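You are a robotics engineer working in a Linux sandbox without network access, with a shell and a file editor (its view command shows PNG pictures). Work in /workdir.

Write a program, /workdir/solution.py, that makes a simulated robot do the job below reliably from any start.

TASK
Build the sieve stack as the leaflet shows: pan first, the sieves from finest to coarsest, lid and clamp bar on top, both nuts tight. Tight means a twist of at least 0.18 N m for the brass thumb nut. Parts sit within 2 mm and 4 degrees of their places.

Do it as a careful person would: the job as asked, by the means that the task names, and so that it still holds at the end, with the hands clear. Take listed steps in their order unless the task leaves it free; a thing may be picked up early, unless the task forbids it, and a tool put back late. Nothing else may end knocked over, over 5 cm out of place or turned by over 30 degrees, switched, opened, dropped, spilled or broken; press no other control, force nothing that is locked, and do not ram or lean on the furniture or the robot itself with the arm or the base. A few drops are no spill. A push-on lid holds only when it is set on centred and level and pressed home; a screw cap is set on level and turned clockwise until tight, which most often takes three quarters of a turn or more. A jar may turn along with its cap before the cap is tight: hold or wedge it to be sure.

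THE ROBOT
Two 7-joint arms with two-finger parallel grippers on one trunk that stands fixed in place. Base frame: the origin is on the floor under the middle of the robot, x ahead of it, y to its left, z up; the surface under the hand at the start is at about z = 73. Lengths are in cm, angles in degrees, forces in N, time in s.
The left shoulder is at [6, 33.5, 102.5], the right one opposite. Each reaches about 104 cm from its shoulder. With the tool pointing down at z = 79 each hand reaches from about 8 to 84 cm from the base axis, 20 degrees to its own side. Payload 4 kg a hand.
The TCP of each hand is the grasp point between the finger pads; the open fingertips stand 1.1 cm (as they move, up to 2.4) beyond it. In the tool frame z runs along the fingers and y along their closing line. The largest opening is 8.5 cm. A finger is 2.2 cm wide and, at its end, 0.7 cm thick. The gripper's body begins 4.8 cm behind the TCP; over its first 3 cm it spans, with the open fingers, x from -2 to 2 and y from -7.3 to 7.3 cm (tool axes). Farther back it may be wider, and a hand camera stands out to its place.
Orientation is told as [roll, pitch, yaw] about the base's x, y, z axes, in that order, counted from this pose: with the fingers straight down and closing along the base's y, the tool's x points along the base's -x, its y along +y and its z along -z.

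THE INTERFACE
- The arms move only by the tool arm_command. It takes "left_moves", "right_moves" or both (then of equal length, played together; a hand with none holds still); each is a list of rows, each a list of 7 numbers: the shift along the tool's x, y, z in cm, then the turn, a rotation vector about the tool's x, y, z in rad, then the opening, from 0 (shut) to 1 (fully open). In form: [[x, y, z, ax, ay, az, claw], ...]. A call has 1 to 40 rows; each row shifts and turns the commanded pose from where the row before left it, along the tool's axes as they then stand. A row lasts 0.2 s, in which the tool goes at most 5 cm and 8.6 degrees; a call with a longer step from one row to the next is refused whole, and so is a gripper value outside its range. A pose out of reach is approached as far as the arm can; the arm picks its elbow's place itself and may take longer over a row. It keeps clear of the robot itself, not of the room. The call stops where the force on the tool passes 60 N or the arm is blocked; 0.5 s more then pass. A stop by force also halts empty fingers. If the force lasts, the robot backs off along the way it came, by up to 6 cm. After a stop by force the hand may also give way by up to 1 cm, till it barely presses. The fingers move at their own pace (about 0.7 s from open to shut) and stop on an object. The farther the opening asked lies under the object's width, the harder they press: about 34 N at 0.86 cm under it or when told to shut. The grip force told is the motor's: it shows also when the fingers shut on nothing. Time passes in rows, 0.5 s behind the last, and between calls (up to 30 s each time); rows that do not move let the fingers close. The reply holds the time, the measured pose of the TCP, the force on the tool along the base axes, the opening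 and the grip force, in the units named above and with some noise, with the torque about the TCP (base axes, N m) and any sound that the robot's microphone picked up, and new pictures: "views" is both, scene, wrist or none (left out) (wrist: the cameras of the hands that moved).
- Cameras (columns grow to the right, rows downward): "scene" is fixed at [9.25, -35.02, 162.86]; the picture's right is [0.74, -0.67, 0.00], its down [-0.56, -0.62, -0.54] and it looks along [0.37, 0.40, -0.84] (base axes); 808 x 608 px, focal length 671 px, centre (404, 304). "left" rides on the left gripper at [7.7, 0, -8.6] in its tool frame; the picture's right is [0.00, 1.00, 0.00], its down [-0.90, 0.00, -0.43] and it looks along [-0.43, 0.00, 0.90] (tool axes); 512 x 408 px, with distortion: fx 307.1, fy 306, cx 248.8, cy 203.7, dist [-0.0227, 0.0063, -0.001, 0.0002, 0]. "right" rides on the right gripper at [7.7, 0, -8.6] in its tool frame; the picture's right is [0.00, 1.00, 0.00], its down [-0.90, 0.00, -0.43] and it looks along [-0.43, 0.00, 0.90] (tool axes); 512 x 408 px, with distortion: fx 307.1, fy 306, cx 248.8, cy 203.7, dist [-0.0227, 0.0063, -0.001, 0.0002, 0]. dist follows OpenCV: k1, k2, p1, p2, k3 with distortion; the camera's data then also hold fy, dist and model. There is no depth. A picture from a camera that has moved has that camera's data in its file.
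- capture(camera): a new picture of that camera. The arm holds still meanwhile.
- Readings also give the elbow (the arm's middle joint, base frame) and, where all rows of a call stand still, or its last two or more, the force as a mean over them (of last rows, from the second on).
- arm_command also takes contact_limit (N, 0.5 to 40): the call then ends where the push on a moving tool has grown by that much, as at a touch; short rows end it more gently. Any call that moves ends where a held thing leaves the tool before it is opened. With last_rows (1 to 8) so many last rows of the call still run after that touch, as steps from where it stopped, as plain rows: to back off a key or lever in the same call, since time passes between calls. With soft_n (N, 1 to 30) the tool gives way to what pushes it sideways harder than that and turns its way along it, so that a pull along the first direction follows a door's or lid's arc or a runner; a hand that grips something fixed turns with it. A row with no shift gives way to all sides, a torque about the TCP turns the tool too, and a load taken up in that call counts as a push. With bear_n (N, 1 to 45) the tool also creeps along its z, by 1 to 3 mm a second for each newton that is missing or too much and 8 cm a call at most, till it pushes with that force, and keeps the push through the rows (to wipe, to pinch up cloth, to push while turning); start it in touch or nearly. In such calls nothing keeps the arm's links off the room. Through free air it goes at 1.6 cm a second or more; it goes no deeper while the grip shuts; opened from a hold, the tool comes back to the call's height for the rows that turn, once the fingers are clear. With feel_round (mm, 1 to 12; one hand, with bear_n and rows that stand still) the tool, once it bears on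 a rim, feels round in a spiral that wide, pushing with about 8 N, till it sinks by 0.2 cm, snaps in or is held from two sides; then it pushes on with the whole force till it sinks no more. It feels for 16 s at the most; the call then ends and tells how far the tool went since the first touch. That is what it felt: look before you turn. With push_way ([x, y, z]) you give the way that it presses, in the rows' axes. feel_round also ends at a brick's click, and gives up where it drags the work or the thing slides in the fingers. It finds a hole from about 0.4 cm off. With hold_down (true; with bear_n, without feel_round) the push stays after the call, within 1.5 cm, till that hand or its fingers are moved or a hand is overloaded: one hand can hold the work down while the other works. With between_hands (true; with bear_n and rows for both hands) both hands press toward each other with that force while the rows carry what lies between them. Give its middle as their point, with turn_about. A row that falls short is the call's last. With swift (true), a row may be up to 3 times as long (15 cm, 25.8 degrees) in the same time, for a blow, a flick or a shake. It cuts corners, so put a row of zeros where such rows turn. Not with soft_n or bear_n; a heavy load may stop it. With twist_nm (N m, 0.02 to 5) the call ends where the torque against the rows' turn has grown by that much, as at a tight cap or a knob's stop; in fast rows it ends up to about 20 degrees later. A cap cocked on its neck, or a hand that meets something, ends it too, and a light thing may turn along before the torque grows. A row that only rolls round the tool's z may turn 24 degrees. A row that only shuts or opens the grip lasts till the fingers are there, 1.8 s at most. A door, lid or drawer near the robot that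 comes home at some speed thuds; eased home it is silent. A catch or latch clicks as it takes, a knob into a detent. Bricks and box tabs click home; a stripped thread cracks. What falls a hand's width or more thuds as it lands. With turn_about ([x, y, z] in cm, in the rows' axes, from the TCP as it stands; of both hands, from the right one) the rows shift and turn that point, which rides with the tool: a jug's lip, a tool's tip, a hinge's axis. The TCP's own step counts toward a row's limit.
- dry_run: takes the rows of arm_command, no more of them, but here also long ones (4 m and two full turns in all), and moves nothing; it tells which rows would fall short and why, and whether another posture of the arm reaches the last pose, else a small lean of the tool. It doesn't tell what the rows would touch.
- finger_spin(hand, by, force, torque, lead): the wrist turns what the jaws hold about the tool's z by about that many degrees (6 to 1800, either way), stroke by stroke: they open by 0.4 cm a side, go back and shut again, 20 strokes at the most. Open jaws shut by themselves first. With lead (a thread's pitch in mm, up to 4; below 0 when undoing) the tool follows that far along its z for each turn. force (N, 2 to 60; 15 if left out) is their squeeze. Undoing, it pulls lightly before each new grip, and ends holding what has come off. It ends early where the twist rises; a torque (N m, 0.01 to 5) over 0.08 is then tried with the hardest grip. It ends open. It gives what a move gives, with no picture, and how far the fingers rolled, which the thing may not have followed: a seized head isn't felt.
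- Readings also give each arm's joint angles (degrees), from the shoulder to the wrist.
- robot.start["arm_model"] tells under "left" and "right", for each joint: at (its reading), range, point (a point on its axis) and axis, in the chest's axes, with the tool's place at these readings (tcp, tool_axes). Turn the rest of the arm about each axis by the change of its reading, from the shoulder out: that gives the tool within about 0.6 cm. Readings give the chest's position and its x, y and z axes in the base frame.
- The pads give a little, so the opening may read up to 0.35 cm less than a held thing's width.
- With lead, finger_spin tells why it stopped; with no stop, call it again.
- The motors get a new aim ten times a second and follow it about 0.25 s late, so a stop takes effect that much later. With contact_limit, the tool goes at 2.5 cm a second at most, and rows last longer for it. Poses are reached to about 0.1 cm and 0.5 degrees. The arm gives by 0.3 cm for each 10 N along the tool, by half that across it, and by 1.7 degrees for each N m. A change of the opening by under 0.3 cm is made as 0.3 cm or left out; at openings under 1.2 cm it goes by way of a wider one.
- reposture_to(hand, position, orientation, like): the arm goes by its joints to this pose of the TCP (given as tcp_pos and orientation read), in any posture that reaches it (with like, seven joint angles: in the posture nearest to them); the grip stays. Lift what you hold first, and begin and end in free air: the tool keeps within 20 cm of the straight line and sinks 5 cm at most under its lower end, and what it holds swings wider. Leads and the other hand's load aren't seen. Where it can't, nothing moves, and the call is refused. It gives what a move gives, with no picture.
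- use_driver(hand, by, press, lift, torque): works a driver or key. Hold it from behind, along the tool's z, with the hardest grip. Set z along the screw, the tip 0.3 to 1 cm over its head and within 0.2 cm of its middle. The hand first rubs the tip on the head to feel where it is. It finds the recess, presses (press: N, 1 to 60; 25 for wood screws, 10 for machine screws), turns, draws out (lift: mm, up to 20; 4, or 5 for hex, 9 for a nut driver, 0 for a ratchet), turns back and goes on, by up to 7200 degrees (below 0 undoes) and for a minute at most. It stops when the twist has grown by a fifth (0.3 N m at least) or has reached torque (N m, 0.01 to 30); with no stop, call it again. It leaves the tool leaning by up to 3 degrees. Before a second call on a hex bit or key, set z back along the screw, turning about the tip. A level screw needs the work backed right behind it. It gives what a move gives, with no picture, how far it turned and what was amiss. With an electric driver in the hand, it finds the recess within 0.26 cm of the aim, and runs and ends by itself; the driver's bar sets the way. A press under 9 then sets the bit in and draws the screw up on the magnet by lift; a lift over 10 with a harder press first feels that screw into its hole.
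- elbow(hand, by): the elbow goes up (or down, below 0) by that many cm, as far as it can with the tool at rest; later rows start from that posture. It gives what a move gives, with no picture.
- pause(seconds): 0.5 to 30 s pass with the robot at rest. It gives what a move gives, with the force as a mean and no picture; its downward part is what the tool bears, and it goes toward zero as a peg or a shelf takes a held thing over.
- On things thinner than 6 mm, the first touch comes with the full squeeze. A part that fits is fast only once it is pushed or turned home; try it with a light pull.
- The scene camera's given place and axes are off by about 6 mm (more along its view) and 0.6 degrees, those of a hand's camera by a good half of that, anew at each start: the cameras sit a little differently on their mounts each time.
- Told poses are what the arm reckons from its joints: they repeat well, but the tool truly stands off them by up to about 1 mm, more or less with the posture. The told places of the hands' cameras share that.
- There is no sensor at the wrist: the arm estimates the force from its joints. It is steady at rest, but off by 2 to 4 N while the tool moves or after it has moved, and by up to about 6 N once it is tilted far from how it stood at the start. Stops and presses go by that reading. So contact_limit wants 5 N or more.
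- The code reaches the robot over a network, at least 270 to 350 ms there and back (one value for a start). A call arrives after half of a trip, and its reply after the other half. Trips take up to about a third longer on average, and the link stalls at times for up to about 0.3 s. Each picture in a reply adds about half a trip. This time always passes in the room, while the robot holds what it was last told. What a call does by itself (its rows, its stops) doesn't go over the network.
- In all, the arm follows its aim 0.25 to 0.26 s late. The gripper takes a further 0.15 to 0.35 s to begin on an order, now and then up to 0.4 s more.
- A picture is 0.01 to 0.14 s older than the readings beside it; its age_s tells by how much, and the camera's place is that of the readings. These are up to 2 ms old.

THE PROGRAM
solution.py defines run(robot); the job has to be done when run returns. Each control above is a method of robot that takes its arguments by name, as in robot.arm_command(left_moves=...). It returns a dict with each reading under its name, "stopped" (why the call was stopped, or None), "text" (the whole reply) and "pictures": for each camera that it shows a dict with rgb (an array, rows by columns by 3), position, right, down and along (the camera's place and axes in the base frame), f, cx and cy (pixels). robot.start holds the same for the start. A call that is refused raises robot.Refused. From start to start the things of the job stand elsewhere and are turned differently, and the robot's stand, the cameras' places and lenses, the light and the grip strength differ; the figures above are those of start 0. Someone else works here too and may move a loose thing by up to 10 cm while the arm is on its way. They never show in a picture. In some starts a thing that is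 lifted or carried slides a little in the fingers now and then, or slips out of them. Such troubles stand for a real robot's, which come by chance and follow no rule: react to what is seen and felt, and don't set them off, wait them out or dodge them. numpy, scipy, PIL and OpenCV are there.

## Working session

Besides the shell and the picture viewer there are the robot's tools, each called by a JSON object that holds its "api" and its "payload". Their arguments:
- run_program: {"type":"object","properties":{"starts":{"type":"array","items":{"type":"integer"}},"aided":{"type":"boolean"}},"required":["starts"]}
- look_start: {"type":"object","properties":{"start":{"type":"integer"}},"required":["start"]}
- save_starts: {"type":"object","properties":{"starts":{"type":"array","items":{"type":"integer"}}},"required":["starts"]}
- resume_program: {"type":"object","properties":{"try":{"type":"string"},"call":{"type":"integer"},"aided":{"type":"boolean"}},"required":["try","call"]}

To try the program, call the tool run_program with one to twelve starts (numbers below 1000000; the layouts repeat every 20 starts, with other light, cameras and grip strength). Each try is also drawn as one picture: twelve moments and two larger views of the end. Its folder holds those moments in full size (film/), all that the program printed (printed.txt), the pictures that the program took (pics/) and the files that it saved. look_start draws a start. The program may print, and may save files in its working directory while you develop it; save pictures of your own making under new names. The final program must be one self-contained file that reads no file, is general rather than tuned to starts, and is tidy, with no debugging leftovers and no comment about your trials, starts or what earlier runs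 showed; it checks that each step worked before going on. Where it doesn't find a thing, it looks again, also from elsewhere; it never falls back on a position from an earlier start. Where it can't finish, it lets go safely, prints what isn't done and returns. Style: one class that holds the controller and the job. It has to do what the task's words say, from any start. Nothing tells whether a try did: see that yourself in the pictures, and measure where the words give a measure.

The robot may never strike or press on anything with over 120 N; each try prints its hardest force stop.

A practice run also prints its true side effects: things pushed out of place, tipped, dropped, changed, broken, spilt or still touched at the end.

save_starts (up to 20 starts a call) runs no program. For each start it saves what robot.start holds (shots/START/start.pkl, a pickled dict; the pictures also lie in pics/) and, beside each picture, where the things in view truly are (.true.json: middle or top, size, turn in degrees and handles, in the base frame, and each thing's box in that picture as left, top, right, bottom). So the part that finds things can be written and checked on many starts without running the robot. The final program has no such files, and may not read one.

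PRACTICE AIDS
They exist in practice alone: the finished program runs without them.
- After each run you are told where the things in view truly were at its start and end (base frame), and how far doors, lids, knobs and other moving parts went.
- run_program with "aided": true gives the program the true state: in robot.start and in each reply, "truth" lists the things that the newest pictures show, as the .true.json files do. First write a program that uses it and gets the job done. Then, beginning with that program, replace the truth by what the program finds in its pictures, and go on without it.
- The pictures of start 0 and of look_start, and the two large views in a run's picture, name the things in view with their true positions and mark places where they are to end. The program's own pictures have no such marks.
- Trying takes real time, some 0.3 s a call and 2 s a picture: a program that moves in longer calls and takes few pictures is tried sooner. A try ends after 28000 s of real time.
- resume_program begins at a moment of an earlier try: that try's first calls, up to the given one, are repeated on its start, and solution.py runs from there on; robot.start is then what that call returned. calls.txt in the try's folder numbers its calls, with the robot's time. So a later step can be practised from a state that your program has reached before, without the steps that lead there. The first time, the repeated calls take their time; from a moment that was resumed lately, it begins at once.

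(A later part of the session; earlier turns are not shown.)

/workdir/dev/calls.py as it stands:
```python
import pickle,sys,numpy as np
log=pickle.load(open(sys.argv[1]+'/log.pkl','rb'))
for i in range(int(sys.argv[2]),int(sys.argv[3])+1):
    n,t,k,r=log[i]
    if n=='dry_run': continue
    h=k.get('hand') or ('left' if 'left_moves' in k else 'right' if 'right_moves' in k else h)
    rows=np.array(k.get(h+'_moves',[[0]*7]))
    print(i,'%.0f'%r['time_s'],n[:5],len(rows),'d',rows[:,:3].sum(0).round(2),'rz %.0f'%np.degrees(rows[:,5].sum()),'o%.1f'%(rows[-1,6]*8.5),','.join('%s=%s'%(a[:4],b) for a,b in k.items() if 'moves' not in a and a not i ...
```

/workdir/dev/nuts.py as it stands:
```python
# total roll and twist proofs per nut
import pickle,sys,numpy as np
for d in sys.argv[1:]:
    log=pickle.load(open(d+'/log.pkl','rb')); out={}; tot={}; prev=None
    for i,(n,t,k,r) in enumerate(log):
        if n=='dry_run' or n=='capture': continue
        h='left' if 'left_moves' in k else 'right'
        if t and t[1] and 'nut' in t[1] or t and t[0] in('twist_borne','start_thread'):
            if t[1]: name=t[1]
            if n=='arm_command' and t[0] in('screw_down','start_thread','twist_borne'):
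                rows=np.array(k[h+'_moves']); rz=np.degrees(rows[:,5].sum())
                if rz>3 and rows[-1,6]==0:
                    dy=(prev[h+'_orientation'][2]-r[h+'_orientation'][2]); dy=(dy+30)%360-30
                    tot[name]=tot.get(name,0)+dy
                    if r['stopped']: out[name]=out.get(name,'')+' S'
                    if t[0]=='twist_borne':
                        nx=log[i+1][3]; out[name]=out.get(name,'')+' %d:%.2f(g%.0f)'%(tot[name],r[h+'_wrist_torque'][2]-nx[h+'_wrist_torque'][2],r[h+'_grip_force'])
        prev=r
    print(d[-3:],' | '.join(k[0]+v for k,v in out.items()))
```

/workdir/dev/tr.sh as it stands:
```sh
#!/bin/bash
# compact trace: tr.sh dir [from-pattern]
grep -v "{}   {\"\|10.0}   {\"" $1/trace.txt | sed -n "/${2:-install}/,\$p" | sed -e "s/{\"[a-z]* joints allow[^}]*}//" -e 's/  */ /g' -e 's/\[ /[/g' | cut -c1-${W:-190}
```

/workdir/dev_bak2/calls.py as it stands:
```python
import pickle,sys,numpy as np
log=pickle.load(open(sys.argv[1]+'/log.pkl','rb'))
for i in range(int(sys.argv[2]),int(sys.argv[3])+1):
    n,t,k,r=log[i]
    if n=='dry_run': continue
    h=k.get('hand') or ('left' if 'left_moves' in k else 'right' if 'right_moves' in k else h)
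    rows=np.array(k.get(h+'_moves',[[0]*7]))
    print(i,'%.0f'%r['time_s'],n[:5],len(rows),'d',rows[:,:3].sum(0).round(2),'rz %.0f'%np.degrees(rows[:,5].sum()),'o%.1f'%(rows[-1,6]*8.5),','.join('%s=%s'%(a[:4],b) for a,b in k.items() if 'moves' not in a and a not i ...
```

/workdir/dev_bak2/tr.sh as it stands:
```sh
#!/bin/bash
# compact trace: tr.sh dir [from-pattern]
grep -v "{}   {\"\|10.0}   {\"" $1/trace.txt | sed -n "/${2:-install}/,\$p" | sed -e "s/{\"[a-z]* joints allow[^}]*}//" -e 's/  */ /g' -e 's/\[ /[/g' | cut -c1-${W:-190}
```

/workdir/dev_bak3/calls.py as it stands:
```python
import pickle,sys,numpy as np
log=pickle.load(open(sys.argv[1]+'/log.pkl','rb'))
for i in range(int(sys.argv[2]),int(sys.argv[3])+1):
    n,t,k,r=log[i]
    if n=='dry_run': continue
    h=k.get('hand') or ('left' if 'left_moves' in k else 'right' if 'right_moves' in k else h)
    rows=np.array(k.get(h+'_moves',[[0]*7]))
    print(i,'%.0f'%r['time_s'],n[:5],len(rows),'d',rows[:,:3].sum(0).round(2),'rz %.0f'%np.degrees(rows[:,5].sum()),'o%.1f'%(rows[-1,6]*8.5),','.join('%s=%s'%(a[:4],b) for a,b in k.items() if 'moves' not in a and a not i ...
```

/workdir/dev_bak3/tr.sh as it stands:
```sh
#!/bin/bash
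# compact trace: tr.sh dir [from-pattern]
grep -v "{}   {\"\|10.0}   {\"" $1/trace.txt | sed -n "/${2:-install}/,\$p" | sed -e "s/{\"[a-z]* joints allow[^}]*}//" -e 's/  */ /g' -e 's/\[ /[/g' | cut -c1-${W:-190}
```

```bash
cd /workdir; cat > dev/sum.sh <<'EOF'
#!/bin/bash
for d in "$@"; do echo == $d $(grep -c "> elbow" $d/trace.txt) elbow; grep -hE "SHOVED|DROP|draw_true|centre_stack [TF]|leant|FAILED|REFUSED|search|regain|seek_base|reposture |held thing|Error|GAVE" $d/trace.txt | sed -e 's/array//g' -e 's/  */ /g' -e "s/'//g" -e 's/\[ /[/g' -e 's/truth \[\]//' -e 's/arm_command//' | cut -c1-${W:-62} | tr '\n' ';'; echo; done
EOF
chmod +x dev/sum.sh; dev/sum.sh runs/017_start*; python3 dev/nuts.py runs/017_start*
```

```text
== runs/017_start101 1 elbow
 144 314 draw_true [0.02 -0.01 0.02]; 170 375 draw_true [-0.18 0.07 -0. ]; 178 389 centre_stack True lid [0.11 -0. 15. ] sc 0.64 ; 312 768 centre_stack True lid [0.06 0.03 15. ] sc 0.65 ;
== runs/017_start103 1 elbow
 146 313 draw_true [-0.03 0.03 -0.17]; 176 376 draw_true [0.11 0.03 -0. ]; 184 390 centre_stack True lid [-0.03 -0.03 15. ] sc 0.52 ; 317 753 centre_stack True lid [-0.03 -0.02 15. ] sc 0.60 ;
== runs/017_start105 2 elbow
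 148 306 draw_true [0.07 0.08 0.03]; 174 366 draw_true [-0.11 0.01 -0. ]; 182 379 centre_stack True lid [0.01 -0. 15. ] sc 0.57 ; 279 613 search right nut; 359 821 centre_stack True lid [0.02 0.05 15. ] sc 0.60 ;
== runs/017_start106 1 elbow
 153 314 draw_true [0.04 -0.02 0.02]; 179 376 draw_true [-0.13 0.04 -0. ]; 187 392 centre_stack True lid [0.03 0. 15. ] sc 0.67 ; 337 781 centre_stack True lid [0.04 0.02 15. ] sc 0.59 ;
== runs/017_start107 1 elbow
 164 331 draw_true [-0.01 0.02 0.09]; 195 406 draw_true [-0.18 0.2 -0. ]; 203 420 centre_stack True lid [-0.03 -0.1 15. ] sc 0.60 ; 306 656 search right nut; 386 854 centre_stack True lid [-0.08 -0.01 15. ] sc 0.55 ;
== runs/017_start108 1 elbow
 137 286 search lid; 154 333 draw_true [0.04 0.06 0.05]; 180 391 draw_true [-0.12 0.11 -0. ]; 188 407 centre_stack True lid [-0. 0.03 15. ] sc 0.66 ; 275 634 >  {} STOP row 4 (right) held thing left the tool; th; 277 640 search right nut; 356 852 centre_stack True lid [-0.04 0.03 15. ] sc 0.61 ;
== runs/017_start110 1 elbow
 144 314 draw_true [0.1 0.02 -0.03]; 174 381 draw_true [-0.17 0.11 -0. ]; 182 395 centre_stack True lid [-0.01 -0.05 15. ] sc 0.61 ; 312 751 centre_stack True lid [0.04 -0.05 15. ] sc 0.55 ;
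== runs/017_start111 0 elbow
 0 0 reposture right; 78 163 >  {} STOP row 4 (left) held thing left the tool; the ; 80 168 search finest sieve; 123 262 >  {} STOP row 7 (left) held thing left the tool; the; 123 264 travel FAILED to [60.78 -3.09 89.84]; 123 264 bring FAILED; 125 268 search medium sieve; 168 371 draw_true [0.21 -0.03 -0.01]; 189 416 centre_stack True lid [-0.06 0.02 15. ] sc 0.59 ; 317 778 draw_true [-0.1 0.03 -0. ]; 325 793 centre_stack True lid [0. -0.04 15. ] sc 0.51 ;
== runs/017_start112 1 elbow
 142 304 draw_true [-0.03 0.02 -0.21]; 168 362 draw_true [0.08 0.08 -0. ]; 176 377 centre_stack True lid [0.08 0.07 15. ] sc 0.54 ; 241 556 search right nut; 316 760 centre_stack True lid [0.05 0.08 15. ] sc 0.58 ;
== runs/017_start114 1 elbow
 117 231 >  {} STOP row 8 (left) held thing left the tool; the; 117 235 travel FAILED to [60.99 16.71 89.95]; 117 235 bring FAILED; 119 238 search medium sieve; 147 303 >  {} STOP row 4 (left) held thing left the tool; the; 149 308 search coarse sieve; 192 402 draw_true [-0.03 -0.03 -0.05]; 217 450 centre_stack True lid [0.06 0.05 15. ] sc 0.58 ; 227 468 >  {} STOP row 4 (left) held thing left the tool; the; 229 473 search left nut; 247 508 >  {} STOP row 11 (left) held thing left the tool; th; 247 511 travel FAILED to [59.52 36.63 78.78]; 247 511 bring FAILED; 249 515 search left nut; 271 564 search left nut; 288 606 >  {} STOP row 4 (left) held thing left the tool; the; 290 611 search left nut; 379 844 >  {} STOP row 4 (right) held thing left the tool; th; 381 850 search right nut; 392 873 search right nut; 475 1092 centre_stack True lid [0.01 0.09 15. ] sc 0.56 ;
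== runs/017_start116 2 elbow
 67 127 search pan; 160 333 draw_true [0.07 0.08 -0.18]; 186 384 centre_stack True lid [-0.01 0.02 15. ] sc 0.57 ; 328 789 centre_stack True lid [-0.01 0.05 15. ] sc 0.40 ;
== runs/017_start119 1 elbow
 155 338 draw_true [-0.01 -0.01 0.09]; 175 378 draw_true [0.01 -0. 0.03]; 197 425 centre_stack True lid [-0.08 -0.03 15. ] sc 0.59 ; 338 816 draw_true [-0.13 -0.01 -0. ]; 351 844 draw_true [-0.03 0.12 -0. ]; 360 859 centre_stack True lid [0. -0.04 15. ] sc 0.57 ;
101 l S 2188:0.53(g36) | r S 1085:-0.01(g36) 2094:0.01(g36) S 2181:0.29(g36) S 2212:0.49(g36)
103 l S 2171:0.27(g31) S 2182:0.43(g31) | r S 2162:0.21(g31) S 2169:0.31(g31)
105 l S 1711:0.03(g32) 2179:0.21(g32) S 2196:0.34(g32) | r 2019:0.01(g32) S 2187:0.46(g32)
106 l S 485:0.02(g34) S 696:0.07(g34) S 1039:0.02(g34) S 1561:0.01(g34) S 2178:0.40(g34) | r S 2174:0.27(g34) S 2186:0.49(g34)
107 l S 2168:0.27(g45) S 2179:0.43(g45) | r S 2178:0.45(g45)
108 l S 1427:0.01(g20) 2166:0.13(g20) S 2197:0.26(g20) S 2227:0.34(g20) | r S 2167:0.25(g19) 2366:0.29(g20)
110 l S 2171:0.21(g21) S 2184:0.25(g21) | r S 2177:0.31(g21)
111 l S 2188:0.34(g37) | r S 2178:0.50(g37)
112 l S 2196:0.40(g25) | r S 2189:0.30(g24) S 2214:0.28(g25)
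114 l S 882:0.01(g31) 2161:0.09(g31) S 2169:0.04(g31) S 2183:0.14(g31) S 2212:0.32(g31) | r S 2171:0.22(g30) S 2179:0.39(g30)
116 l S 1617:-0.01(g21) 2086:-0.11(g20) S 2195:0.29(g21) S 2219:0.20(g21) 2418:0.34(g21) | r 2291:0.05(g20) S 2311:0.31(g21)
119 l S 1919:0.02(g18) 2117:-0.01(g20) S 2194:0.42(g20) | r S 2186:0.17(g20) S 2218:0.42(g20)
```

```bash
cd /workdir && for d in runs/017_start*; do echo -n "${d: -3} "; W=200 dev/tr.sh $d "install lid" | grep -E "plan |draw_true|release_at [TF]|centre_stack [TF]" | head -6 | sed -e 's/^ *[0-9]* *[0-9]* //' -e 's/release_at True/rel/' -e 's/grasp 0//' -e 's/tilt 0.0//' -e 's/centre_stack True/cs/' -e 's/truth \[\]//' -e 's/draw_true/dr/' -e 's/plan //' -e 's/slant/s/' -e 's/lean/l/' | tr '\n' ';'; echo; done; python3 dev/calls.py runs/017_start107 160 168
```

```text
101 right  s 0 l 1 ;dr [0.02 -0.01 0.02];rel 0.65 0.68 at [-0.11 0.01 16.19] ;right  s 27 l 27 ;rel 0.58 0.62 at [0.04 -0.01 18.08] ;dr [-0.18 0.07 -0. ];
103 right  s 9 l 9 ;dr [-0.03 0.03 -0.17];rel 0.72 0.73 at [0.12 0.02 16.08] tilt 0.1;right  s 27 l 27 ;rel 0.65 0.66 at [0.08 -0.02 18.09] ;dr [0.11 0.03 -0. ];
105 right  s 0 l 0 ;dr [0.07 0.08 0.03];rel 0.65 0.72 at [-0.07 0.01 16.19] ;right  s 27 l 27 ;rel 0.55 0.62 at [0.01 0. 18.08] ;dr [-0.11 0.01 -0. ];
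106 right  s 0 l 0 ;dr [0.04 -0.02 0.02];rel 0.63 0.69 at [-0.09 0.01 16.19] ;left  s 27 l 27 ;rel 0.65 0.70 at [0.07 -0.04 18.08] ;dr [-0.13 0.04 -0. ];
107 right  s 0 l 0 ;dr [-0.01 0.02 0.09];rel 0.59 0.65 at [-0.12 0.14 16.19] ;left  s 27 l 27 ;rel 0.72 0.73 at [0.04 -0.02 18.08] ;dr [-0.18 0.2 -0. ];
108 right  s 9 l 9 ;right  s 0 l 0 ;dr [0.04 0.06 0.05];rel 0.64 0.66 at [-0.05 0.05 16.19] ;left  s 27 l 27 ;rel 0.64 0.65 at [0.01 -0.02 18.09] ;
110 right  s 0 l 0 ;dr [0.1 0.02 -0.03];rel 0.64 0.68 at [-0.11 0. 16.19] ;left  s 27 l 23 ;rel 0.67 0.71 at [0.01 0.06 18.09] ;dr [-0.17 0.11 -0. ];
111 right  s 0 l 1 ;dr [0.21 -0.03 -0.01];rel 0.62 0.66 at [0.01 -0.02 16.19] ;right  s 27 l 27 ;rel 0.64 0.69 at [0.05 -0.06 18.09] ;cs lid [-0.06 0.02 15. ] sc 0.59 ;
112 right  s 9 l 9 ;dr [-0.03 0.02 -0.21];rel 0.69 0.76 at [0.08 0.07 16.19] ;left  s 27 l 27 ;rel 0.69 0.70 at [0.09 -0.01 18.09] ;dr [0.08 0.08 -0. ];
114 right  s 18 l 16 ;dr [-0.03 -0.03 -0.05];rel 0.75 0.76 at [0.07 0.07 16.07] tilt 0.2;left  s 0 l 0 ;rel 0.75 0.76 at [0.09 0.04 18.09] ;cs lid [0.06 0.05 15. ] sc 0.58 ;
116 right  s 0 l 13 ;dr [0.07 0.08 -0.18];rel 0.70 0.72 at [-0. -0. 16.05] tilt 0.3;right  s 27 l 27 ;rel 0.68 0.68 at [-0.03 -0.02 18.09] ;cs lid [-0.01 0.02 15. ] sc 0.57 ;
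119 right  s 0 l 0 ;dr [-0.01 -0.01 0.09];release_at False 0.69 0.71 at [-0.19 0.1 16.06] tilt 0.3;left  s 0 l 0 ;dr [0.01 -0. 0.03];rel 0.65 0.68 at [-0.06 0.03 16.19] ;
161 321 arm_c 16 d [-14.83 -11.35 -13.28] rz -15 o0.0  | [48.36, 9.11, 94.7] [0.0, 0.4, 150.1] [1.9, -0.5, -0.4] -0.06 w 2.76 g 44.7 q -69.8 
162 322 arm_c 2 d [ 0.03 -0.02  1.03] rz 0 o0.0  | [48.46, 9.09, 93.63] [0.0, 0.4, 150.1] [0.4, -1.0, -1.1] 0.03 w 2.76 g 44.5 q -69.7 
163 325 arm_c 12 d [0.01 0.01 1.88] rz 0 o0.0 cont=7.0 | [48.4, 9.07, 92.57] [0.0, -0.2, 150.1] [2.0, -1.2, 2.2] 0.03 w 2.76 g 44.2 q -69.2 row 10 (right hand): the force on the tool change
164 331 arm_c 25 d [ 0.02  0.01 -0.  ] rz 0 o0.0  | [48.41, 9.11, 92.61] [0.0, -0.3, 150.1] [0.0, -0.5, -0.1] 0.02 w 2.76 g 44.4 q -69.3 
165 333 arm_c 1 d [0. 0. 0.] rz 0 o5.5  | [48.4, 9.09, 92.55] [0.0, -0.3, 150.1] [0.3, 0.8, 0.9] 0.02 w 5.56 g 0.1 q -69.2 
166 335 arm_c 6 d [ 0.  0. -6.] rz 0 o5.5  | [48.43, 9.07, 98.62] [0.0, -0.2, 150.1] [1.4, 0.1, -0.1] -0.1 w 5.56 g 0.0 q -69.9 
168 338 arm_c 8 d [ 9.55 -3.11 12.41] rz -30 o8.5  | [58.57, 8.91, 86.08] [0.0, 0.0, 179.9] [0.0, 0.4, 0.8] 0.09 w 8.52 g 0.0 q -36.6 
```

```bash
cd /workdir && ls dev && wc -l dev/p*.py solution.py
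```

```text
base.py
build.sh
cache
calls.py
e1.py
e2.py
e3.py
e4.py
e5.py
e6.py
e7.py
ed.py
err8.pkl
fake.py
geo.py
harness.py
nuts.py
odd.py
p0_head.py
p1_geom.py
p2_track.py
p3_parts.py
p4_plan.py
p5_grasp.py
p6_arm.py
p7_job.py
p9_run.py
sum.sh
t1.py
t10.py
t11.py
t12.py
t13.py
t14.py
t15.py
t16.py
t17.py
t18.py
t19.py
t2.py
t20.py
t21.py
t22.py
t23.py
t24.py
t25.py
t26.py
t27.py
t28.py
t3.py
t4.py
t5.py
t6.py
t7.py
t8.py
t9.py
tr.sh
util.py
x_drop.py
x_nuts.py
x_shove.py
    26 dev/p0_head.py
   200 dev/p1_geom.py
   150 dev/p2_track.py
   426 dev/p3_parts.py
   217 dev/p4_plan.py
   117 dev/p5_grasp.py
   175 dev/p6_arm.py
   507 dev/p7_job.py
     2 dev/p9_run.py
  1918 solution.py
  3738 total
```

```bash
cd /workdir && cat dev/p7_job.py
```

```text
    def locate_base(self):
        """Finds the base from high up, well enough to move round it."""
        best = None, 0.0
        for spots in ((), ((54.0, 14.0), (36.0, 8.0), (50.0, 34.0))):
            for hand in sorted(SIDE, key=lambda one: -abs(self.aim[one][1, 3])):
                if self.readings[hand + "_joint angles"][1] < 0:
                    self.reposture(hand)
                tools = [pose(home(hand)[:3, :3], (x, y * SIDE[hand], HOME_Z)) for x, y in spots]
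                views = self.look_from(hand, tools + [home(hand)])
                if views:
                    self.learn_wood(hand, views)
                    best = max(best, find_base(views), key=lambda result: result[1])
            if best[1] > 0.53:
                break
        if best[1] < 0.4:
            raise RuntimeError("the base was not found")
        self.place_base(best[0])
        self.place_table()

    def place_table(self):
        """Sets the poses of what stands fixed round the base."""
        self.board.pose, self.wall.pose = self.base.pose @ shift(3.0), self.base.pose

    def place_base(self, place):
        """Sets the pose of the base and of the parts that are fitted."""
        self.base.pose = pose(place[:3, :3], (*place[:2, 3], TABLE_Z + 1.0))
        for part in self.parts:
            if part.done:
                part.pose = self.base.pose @ part.seat

    def follow_base(self, views):
        """Keeps track of the base, which stands loose; False where the views do not show it near its place."""
        others = [part for part in self.parts if part.pose is not None]
        place, score = fit(BASE, self.base.pose, views, others, FINE, STANDING, np.eye(4))
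        if score < 0.5:
            guesses = [self.base.pose @ shift(0.7 * x, 0.7 * y) @ turn("z", 6 * yaw)
                       for x, y, yaw in itertools.product((-1, 0, 1), repeat=3)]
            moved, moved_score = best_fit(BASE, guesses, views, others, RESTING)
            place, score = (moved, moved_score) if moved_score > score + 0.08 else (place, score)
        if score > 0.42:
            self.place_base(place)
        return score > 0.42

    def seek_base(self, hand):
        """Looks for the base with an empty hand."""
        views = self.look_at(hand, carry(self.base.pose, 8.0 * UP), 32.0, 3)
        if not self.follow_base(views):
            place, score = find_base(views)
            if score < 0.25:
                raise RuntimeError("the base was not found again")
            self.place_base(place)
            self.follow_base(views)

    def regain_base(self, hand):
        """Takes the hand away and lets the other one look for the base."""
        self.rise(hand, max(TABLE_Z + 29.0 - self.aim[hand][2, 3], 0.0))
        self.park(hand)
        self.seek_base(OTHER[hand])
        self.park(OTHER[hand])

    def learn_wood(self, hand, views):
        self.wood[hand] = wood_colour(views)
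        for view in views:
            self.calibrated(view)

    def calibrate(self, hand, first):
        """Measures how the hand's camera sits from views of the base, and ties the hand's frame to the base."""
        for _ in range(3):
            views = self.look_from(hand, calibration_poses(hand, self.base.pose[:3, 3]))
            error, place, score = fit_mount(self.base, views)
            if len(views) >= 4 and score > 0.4:
                break
            self.seek_base(hand)
        else:
            raise RuntimeError(f"the {hand} camera could not be calibrated on the base")
        if first:
            self.place_base(place)
            if np.linalg.norm((self.base.pose - self.wall.pose)[:3, 3]) < 2.0:
                self.place_table()
        self.mount[hand], self.offset[hand] = error, self.base.pose[:3, 3] - place[:3, 3]
        self.bias[hand] = self.bias[hand] + self.offset[hand]
        self.aim[hand] = shift(*self.offset[hand]) @ self.aim[hand]
        return views

    def survey(self, hand):
        """Views of the hand's half of the table."""
        side, centre = SIDE[hand], self.base.pose[:3, 3]
        return self.look_from(hand, [
            viewpoint(centre + (x, side * y, 1.0), distance, side * yaw, pitch) for x, y, distance, yaw, pitch in
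            ((15, 7, 35, 25, 0), (10, 27, 33, 45, 0), (3, 33, 32, 90, 8), (0, 20, 32, 120, 0))])

    def take_stock(self):
        """Calibrates both cameras and finds the leaflet and the parts."""
        views = []
        for hand in SIDE:
            self.park(OTHER[hand])
            close = self.calibrate(hand, first=not views)
            wide = self.survey(hand)
            self.wood[hand] = wood_colour(wide or close)
            views += close + wide
        for view in views:
            self.calibrated(view)
        self.leaflet.pose = find_leaflet(views, self.base)
        for body, part in itertools.product((SIEVE, LID, PAN, BAR, NUT), self.parts):
            if part.body is body:
                self.find(part, views)
        left, right = self.parts[-2:]
        if left.pose is not None and right.pose is not None and left.pose[1, 3] < right.pose[1, 3]:
            left.pose, left.views, right.pose, right.views = right.pose, right.views, left.pose, left.views

    def neighbours(self, part):
        return [self.base] + [other for other in self.parts if other is not part and other.pose is not None]

    def on_table(self, points):
        """Which points lie over the table in front of the leaflet."""
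        x, y = np.moveaxis(points[..., :2] - self.board.pose[:2, 3], -1, 0)
        inside = (-18.0 < x) & (x < 25.0) & (np.abs(y) < 54.0)
        if self.leaflet.pose is not None:
            inside &= carry(inverse(self.leaflet.pose), points * (1, 1, 0) + TABLE_Z * UP)[..., 0] < -1.0
        return inside

    def find(self, part, views, spots=(), least=0.33):
        """Whether the views show the part: lying on the table, or fallen in any way round one of the spots."""
        body, others = part.body, self.neighbours(part)
        peaks = colour_peaks(part, views, others, self.on_table(np.stack([GRID_X, GRID_Y, 0.0 * GRID_X], -1)))
        fits = find_lying(part, views, others, peaks)
        if spots:
            guesses = [place for place, _ in fits] + [
                shift(z=share * body.entry) @ self.base.pose @ part.seat @ turn("y", lean)
                for share, lean in ((0.0, 0), (1.0, 0), (0.5, -10), (0.5, 10))]
            spots = apart(list(spots) + [peak[:3, 3] + (TABLE_Z + 2.0) * UP for peak in peaks], 9.0)
            fits = filter(None, (find_fallen(part, views, others, spot, guesses) for spot in spots))
            fits = [(place, score - 0.35 * (not is_borne(body, place, others + [self.table, self.board])))
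                    for place, score in fits if self.on_table(middle(body, place))]
        place, score = max(fits, key=lambda result: result[1], default=(None, 0.0))
        if score < least:
            return False
        place = place @ upturned(body) if body is BAR and tilt(place) > 90.0 else place
        part.views = views_of(place, views, 4)
        part.pose = settled(body, *fit(body, place, part.views, others), part.views, others)[0]
        return True

    def search(self, part):
        """Looks for a part that is not where it was: round that place, round the base and over the whole table."""
        top = carry(self.base.pose, UP * max([2.0] + [other.seat[2, 3] + 1.0 for other in self.parts if other.done]))
        last = top if part.pose is None else np.r_[middle(part.body, part.pose)[:2], TABLE_Z + 2.0]
        if np.linalg.norm((last - top)[:2]) < 13.0:
            last = np.r_[(last + top)[:2] / 2, top[2]]
        hand, part.pose, views = self.nearer_hand(last), None, []
        for one, spot in ((hand, last), (hand, None), (OTHER[hand], top), (OTHER[hand], None), (hand, top)):
            self.park(OTHER[one])
            new = self.survey(one) if spot is None else self.look_at(one, spot, 29.0, 3)
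            if new and spot is not None and np.linalg.norm(spot - top) < 13.0:
                self.follow_base(new)
            views += new
            if new and self.find(part, views, [last, top]):
                return
        if not self.find(part, views, [last, top], least=0.1):
            raise RuntimeError(f"the {part.name} was not found")

    def nearer_hand(self, point):
        return "left" if point[1] > self.base.pose[1, 3] else "right"

    def track(self, part, views, afresh=False):
        """Refines the part's pose with new views; False where it is no longer there."""
        body, others = part.body, self.neighbours(part)
        place, score = fit(body, part.pose, views, others, COARSE[1:] + FINE)
        if np.linalg.norm(middle(body, place) - middle(body, part.pose)) > 1.0 or score < 0.25:
            return False
        part.views = (views + part.views)[:5]
        guesses = [part.pose]
        if afresh:
            heading = math.degrees(math.atan2(part.pose[1, 0], part.pose[0, 0]))
            guesses += lying_guesses(body, shift(*middle(body, part.pose)[:2]) @ turn("z", heading), body.leans)
        part.pose = settled(body, *best_fit(body, guesses, part.views, others), part.views, others)[0]
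        return True

    # ------------------------------------------------------------ taking and setting down

    def free_spot(self, hand, part):
        """A level spot on the hand's half of the board with room for the part."""
        radius = part.body.high[0]
        spots = np.array([(x, SIDE[hand] * y, 0.0) for x in np.arange(radius - 10.0, 10.5 - radius)
                          for y in np.arange(radius + 10.0, 34.5 - radius)])
        room = np.min([gap_to(other.body.solids, carry(inverse(other.pose) @ self.board.pose, spots + UP))
                       for other in self.neighbours(part)], axis=0) - radius
        from_middle = np.linalg.norm(spots - (0.0, 24.0 * SIDE[hand], 0.0), axis=1)
        return self.board.pose @ shift(*spots[np.argmax(np.minimum(room, 8.0) - 0.1 * from_middle)])

    def plan(self, part):
        """The hand that is to take the part, the part's pose turned for it, the grasp, and the tool's pose in the
        part's frame. A part that cannot go straight to its seat is first laid on the board."""
        body = part.body
        for direct in (True, False) if tilt(part.pose) < 3.0 or body is not NUT else (False,):
            options = []
            for hand in SIDE:
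                target = (seat_target(body, self.base.pose @ part.seat) if direct
                          else rest_target(body, self.free_spot(hand, part)))
                obstacles = [other for other in self.obstacles(hand, part) if other.body is not IDLE_HAND]
                obstacles.append(thing("hand", IDLE_HAND, place=self.parking(OTHER[hand])))
                cost, *way = best_grasp(hand, part, body.grasps[:1] if direct else body.grasps, target, obstacles)
                across = max(SIDE[hand] * (self.base.pose[1, 3] - part.pose[1, 3]), 0.0)
                options.append((cost + 0.2 * across, hand, *way))
            cost, *way = min(options, key=lambda option: option[0])
            if cost < (20.0 if direct else np.inf):
                return way
        return None

    def look_closely(self, part):
        """Whether the part is still there, after a close look if its pose is not yet sure."""
        if part.body is not NUT and tilt(part.pose) < 1.0 and len(part.views) > 1:
            return True
        hand = self.nearer_hand(part.pose[:3, 3])
        self.park(OTHER[hand])
        views = self.look_at(hand, middle(part.body, part.pose), 17.0 if part.body is NUT else 21.0, 2)
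        return not views or self.track(part, views, afresh=True)

    def reach_for(self, hand, part, hold):
        """Brings the open fingers round the part, watching whether it stays there; tells whether they are round it."""
        reply = self.travel(hand, part.pose @ hold @ shift(z=-APPROACH), part.grasp.opening, look=True)
        if not reply or not self.track(part, [reply["view"]]):
            return False
        tool = part.pose @ hold
        if not np.isfinite(pick_costs(hand, part.grasp, tool[None], self.obstacles(hand, part))[0]):
            return False
        self.go(hand, tool @ shift(z=-APPROACH / 2), 1.5, **{"contact_limit": 10.0} if tilt(part.pose) > 35.0 else {})
        reply = self.go(hand, tool, 0.5, look=True, contact_limit=10.0)
        if reply["arrived"] and self.track(part, [reply["view"]]):
            error = (inverse(self.measured(hand)) @ part.pose @ hold)[:3, 3]
            if np.linalg.norm(error) < 0.5:
                if part.body is NUT and abs(error[0]) > 0.06:
                    self.go(hand, self.aim[hand] @ shift(error[0]))
                return True
        self.let_go(hand, part.grasp.opening)
        return False

    def pick_up(self, part):
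        """Takes the part. Gives the hand that holds it, or None after a failed try."""
        plan = self.plan(part) if self.look_closely(part) and not self.in_seat(part) else None
        if plan is None:
            return None
        hand, part.pose, part.grasp, hold = plan
        part.tried.append(part.pose @ hold)
        self.park(OTHER[hand])
        if not self.reach_for(hand, part, hold):
            return None
        self.set_fingers(hand, 0.0)
        part.grip, part.views, self.load[hand] = inverse(hold), [], part
        if not (self.holding(hand) and self.check_grip(hand, self.rise(hand, 4.0, look=True))):
            self.let_go(hand, part.grasp.opening)
            return None
        part.tried = []
        return hand

    def holding(self, hand):
        return abs(self.readings[hand + "_width"] - self.load[hand].grasp.width) < 0.33

    def check_grip(self, hand, reply):
        """Whether the load is still in the fingers; takes from the reply's view how it sits there."""
        part = self.load[hand]
        if self.holding(hand) and reply and reply["view"]:
            part.grip, part.views = grip_in_view(part.body, part.grip, reply["view"])[0], [reply["view"]]
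        part.pose = self.measured(hand) @ part.grip
        return self.holding(hand)

    def let_go(self, hand, width):
        """Opens the fingers and backs off; gives a view of what they held."""
        self.set_fingers(hand, width)
        self.load[hand] = None
        return self.go(hand, self.aim[hand] @ shift(z=-APPROACH), 1.5, look=True)["view"]

    def place_for(self, hand, target):
        """The cost and the pose of the best of the target's places for the load."""
        part = self.load[hand]
        return best_place(hand, part.grasp, inverse(part.grip), target, self.obstacles(hand, part), self.aim[hand])

    def bring(self, hand, target):
        """Carries the load to just over the best of the target's places, and gives that place; else None."""
        part = self.load[hand]
        for _ in range(5):
            cost, place = self.place_for(hand, target)
            if not np.isfinite(cost):
                return None
            over = shift(z=target.hover) @ place
            reply = self.travel(hand, over @ inverse(part.grip), look=True)
            if not self.check_grip(hand, reply):
                return None
            error = inverse(over) @ part.pose
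            if reply and np.linalg.norm(error[:3, 3]) < 0.6 and tilt(error) < 4.0:
                return place
            if not reply:
                target.costs = target.costs + 4.0 * alike(target.places, place)
        return None

    def lower(self, hand, place, start, end):
        """Lowers the load between two heights over the place until it touches; gives how high it then is."""
        part = self.load[hand]
        tool = place @ inverse(part.grip)
        self.go(hand, shift(z=start) @ tool, 1.0)
        reply = self.go(hand, shift(z=end) @ tool, 0.18, look=True, contact_limit=7.0)
        self.check_grip(hand, reply)
        return middle(part.body, part.pose)[2] - middle(part.body, place)[2]

    def set_aside(self, hand):
        """Sets the load down on a free spot of the board, or where it is if it cannot be brought there."""
        part = self.load[hand]
        place = self.bring(hand, rest_target(part.body, self.free_spot(hand, part))) if self.holding(hand) else None
        if place is not None:
            self.lower(hand, place, 0.8, -0.25)
        elif self.holding(hand):
            self.go(hand, shift(z=TABLE_Z - lowest(part.body, part.pose)) @ self.aim[hand], 0.4, contact_limit=7.0)
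        self.let_go(hand, part.grasp.opening)

    # ------------------------------------------------------------ fitting the parts

    def put_in(self, hand):
        """Carries the load to its seat and sets it in; gives its place there, or None."""
        part = self.load[hand]
        for last_try in (False, True):
            place = self.bring(hand, seat_target(part.body, self.base.pose @ part.seat)) if held_to_fit(part) else None
            if place is None:
                return None
            on_base = inverse(self.base.pose) @ place
            if (self.follow_base(part.views) or last_try) and self.insert(hand, on_base):
                return on_base
            if last_try or not self.holding(hand) or not held_to_fit(part):
                return None
            self.regain_base(hand)

    def insert(self, hand, on_base):
        """Lowers the load into its seat; where it catches on the rim, tries round about."""
        part = self.load[hand]
        body = part.body
        for aside in body.play * ROUND_ABOUT:
            place = self.base.pose @ on_base
            if not np.isfinite(self.place_for(hand, target_of([place]))[0]) or not held_to_fit(part):
                return False
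            height = self.lower(hand, shift(*aside) @ place, body.entry + 0.5, -0.7)
            if not self.holding(hand):
                return False
            if -0.45 < height < 0.4 and tilt(part.pose) < 3.5 and (not body.thread or self.start_thread(hand)):
                if body is LID:
                    self.draw_true(hand, (part.pose - place)[:3, 3])
                return True
            if not self.check_grip(hand, self.rise(hand, body.entry + 1.2 - height, look=True)):
                return False
            self.follow_base(part.views)
        return False

    def draw_true(self, hand, aside):
        """Draws the held top of the stack, which stands so far aside, to the middle. Each ring has play in the next:
        circles that close in on the middle bring those below there too."""
        goal = shift(*-aside[:2]) @ self.aim[hand]
        circling = [carry(turn("z", 3000.0 * radius), (radius, 0.0, 0.0)) for radius in np.linspace(0.24, 0.0, 25)]
        self.move(hand, [shift(*offset) @ goal for offset in circling], bound=True)

    def start_thread(self, hand):
        """Turns the held nut under a light push. The thread has caught if the nut goes down with the turn."""
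        resting, axis = self.aim[hand], self.load[hand].grip[:3, 3]
        self.move(hand, [shift(z=-0.25) @ resting], bound=True)
        height = self.measured(hand)[2, 3]
        self.move(hand, rolled(self.aim[hand], FIRST_TURN, 8.0, axis), bound=True)
        sunk = height - self.measured(hand)[2, 3]
        caught = sunk > 0.5 * THREAD_PITCH * FIRST_TURN / 360.0
        if not caught:
            self.move(hand, rolled(shift(z=0.2) @ self.aim[hand], -FIRST_TURN, 8.0, axis), bound=True)
        return caught and self.holding(hand)

    def release_at(self, hand, part, on_base):
        """Lets go of the part at a place on the base and sees where it stays."""
        part.pose = self.base.pose @ on_base
        views = [self.let_go(hand, part.grasp.opening)]
        self.follow_base(views)
        place, others = self.base.pose @ on_base, self.neighbours(part)
        part.pose, score = fit(part.body, place, views, others, FINE, RESTING)
        part.views = views
        if score > max(fit(part.body, place, views, others, COARSE + FINE)[1] - 0.08, 0.35) and self.in_seat(part):
            return
        part.pose = place
        views = self.look_at(hand, middle(part.body, place), 19.0, 2)
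        if not self.follow_base(views):
            self.regain_base(hand)
        part.pose = self.base.pose @ on_base
        if not self.track(part, views):
            self.search(part)

    def in_seat(self, part):
        """Whether the part was last seen in its seat, or a nut on its thread."""
        error = inverse(self.base.pose @ part.seat) @ part.pose
        x, y, z = error[:3, 3]
        return math.hypot(x, y) < 0.2 and -0.2 < z < part.body.thread + 0.2 and tilt(error) < 4.0

    def regrip(self, hand, place):
        """Winds the open hand back and takes hold of the nut at its place."""
        path = rolled(self.aim[hand], self.wrist_roll(hand) - WOUND_BACK, 23.0)
        upright = align(path[-1][:3, 2], -UP) @ path[-1]
        goal = pose(upright[:3, :3], place[:3, 3] + SCREWING_HEIGHT * UP)
        arrived = self.move(hand, path + straight(path[-1], goal, 1.0))["arrived"]
        if arrived:
            self.set_fingers(hand, 0.0)
        return arrived and abs(self.readings[hand + "_width"] - NUT_GRASP.width) < 0.33

    def twist_borne(self, hand):
        """Twists the held nut a little more and lets go: the wrist's torque falls by what the nut bore."""
        tool = shift(z=self.measured(hand)[2, 3] - self.aim[hand][2, 3]) @ self.aim[hand]
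        loaded = self.move(hand, rolled(tool, 4.0, 2.0), bound=True)[hand + "_wrist_torque"][2]
        self.set_fingers(hand, NUT_GRASP.opening)
        return loaded - self.readings[hand + "_wrist_torque"][2]

    def screw_down(self, hand, nut):
        """Runs the nut down its thread and tightens it, slowly and with a push that keeps the base from turning."""
        seat, nut.grasp, hold = self.base.pose @ nut.seat, NUT_GRASP, next(holds(NUT_GRASP))[1]
        target, obstacles = seat_target(NUT, seat), self.obstacles(hand, nut)
        cost, place = best_place(hand, NUT_GRASP, hold, target, obstacles, self.aim[hand])
        if not np.isfinite(cost) or not self.travel(hand, place @ hold @ shift(z=-APPROACH), NUT_GRASP.opening):
            return False
        left = np.clip(nut.pose[2, 3] - seat[2, 3], 0.0, NUT.thread - THREAD_PITCH * FIRST_TURN / 360.0)
        tight, twists = False, []
        for _ in range(20):
            if tight or not self.regrip(hand, shift(z=left) @ seat):
                break
            last_turns = left < 1.3 * THREAD_PITCH
            angle, step, push = (195.0, 5.0, 0.35) if last_turns else (270.0, 23.0, 0.15)
            start, roll = self.aim[hand], self.wrist_roll(hand)
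            reply = self.move(hand, rolled(shift(z=-push) @ start, angle, step), bound=True, twist_nm=TIGHTENING_TORQUE)
            turned = roll - self.wrist_roll(hand) if reply["stopped"] else angle
            left = max(left - THREAD_PITCH * turned / 360.0, 0.0)
            if last_turns or reply["stopped"]:
                twists.append(self.twist_borne(hand))
                tight = twists[-1] > TIGHTENING_TORQUE or sum(twist > LEAST_TORQUE for twist in twists) > 1
            else:
                self.set_fingers(hand, NUT_GRASP.opening)
        self.release_at(hand, nut, shift(z=0.0 if tight else left) @ nut.seat)
        return tight and self.in_seat(nut) and nut.pose[2, 3] < seat[2, 3] + 0.2

    def fetch(self, part):
        """One try at bringing the part into its seat. Gives the hand that took it, if any."""
        hand = self.pick_up(part)
        on_base = self.put_in(hand) if hand else None
        if on_base is not None:
            self.release_at(hand, part, on_base)
        elif hand:
            self.set_aside(hand)
            self.search(part)
        elif not self.in_seat(part):
            self.search(part)
        return hand

    def install(self, part):
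        """Fits the part, trying again after whatever goes wrong."""
        hand = self.nearer_hand((self.base.pose @ part.seat)[:3, 3])
        if part.pose is None:
            self.search(part)
        for _ in range(10):
            if not self.in_seat(part):
                hand = self.fetch(part) or hand
            if self.in_seat(part) and (not part.body.thread or self.screw_down(hand, part)):
                part.done, part.pose = True, self.base.pose @ part.seat
                return
        raise RuntimeError(f"the {part.name} could not be fitted")

    def centre_stack(self):
        """Whether the stack stands true on the base. Where it does not, a hand spans its top and draws it there."""
        ring, lid = self.parts[4:6]
        for hand, allowed in zip(("left", "right") * 2, (0.1, 0.12, 0.15, 0.18)):
            self.park(OTHER[hand])
            views = self.look_at(hand, middle(LID, lid.pose), 21.0, 2)
            if not views or not self.follow_base(views):
                continue
            place, score = fit(LID, lid.pose, views, self.neighbours(lid), COARSE + FINE, RESTING)
            aside = (place - lid.pose)[:3, 3]
            if score > 0.35 and np.linalg.norm(aside) < allowed:
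                return True
            tools = np.array([shift(*aside) @ ring.pose @ shift(z=ACROSS_HEIGHT) @ turn("z", yaw) @ DOWN
                              for yaw in (-90, 90)])
            tool = tools[strain(hand, tools).argmin()]
            if score > 0.35 and self.travel(hand, tool @ shift(z=-APPROACH), 8.5):
                if self.go(hand, tool, 0.5, contact_limit=10.0)["arrived"]:
                    self.set_fingers(hand, 0.0)
                    self.draw_true(hand, aside)
                self.let_go(hand, 8.5)
        return False

    def build(self):
        """Does the whole job and tells how it went."""
        centred = False
        try:
            self.locate_base()
            self.take_stock()
            for part in self.parts:
                self.install(part)
                if part.body is BAR:
                    self.centre_stack()
            centred = self.centre_stack()
        except (RuntimeError, np.linalg.LinAlgError, self.robot.Refused) as trouble:
            print(f"Stopped: {trouble}.")
        self.withdraw()
        missing = [f"the {part.name}" for part in self.parts if not part.done] + ["the last check"] * (not centred)
        print("Not done: " + ", ".join(missing) + "." if missing else "The stack is built and both nuts are tight.")

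    def withdraw(self):
        """Sets down what a hand still holds and takes both hands clear."""
        for hand in SIDE if self.base.pose is not None else ():
            with contextlib.suppress(self.robot.Refused):
                if self.load[hand]:
                    self.set_aside(hand)
                self.park(hand)
```

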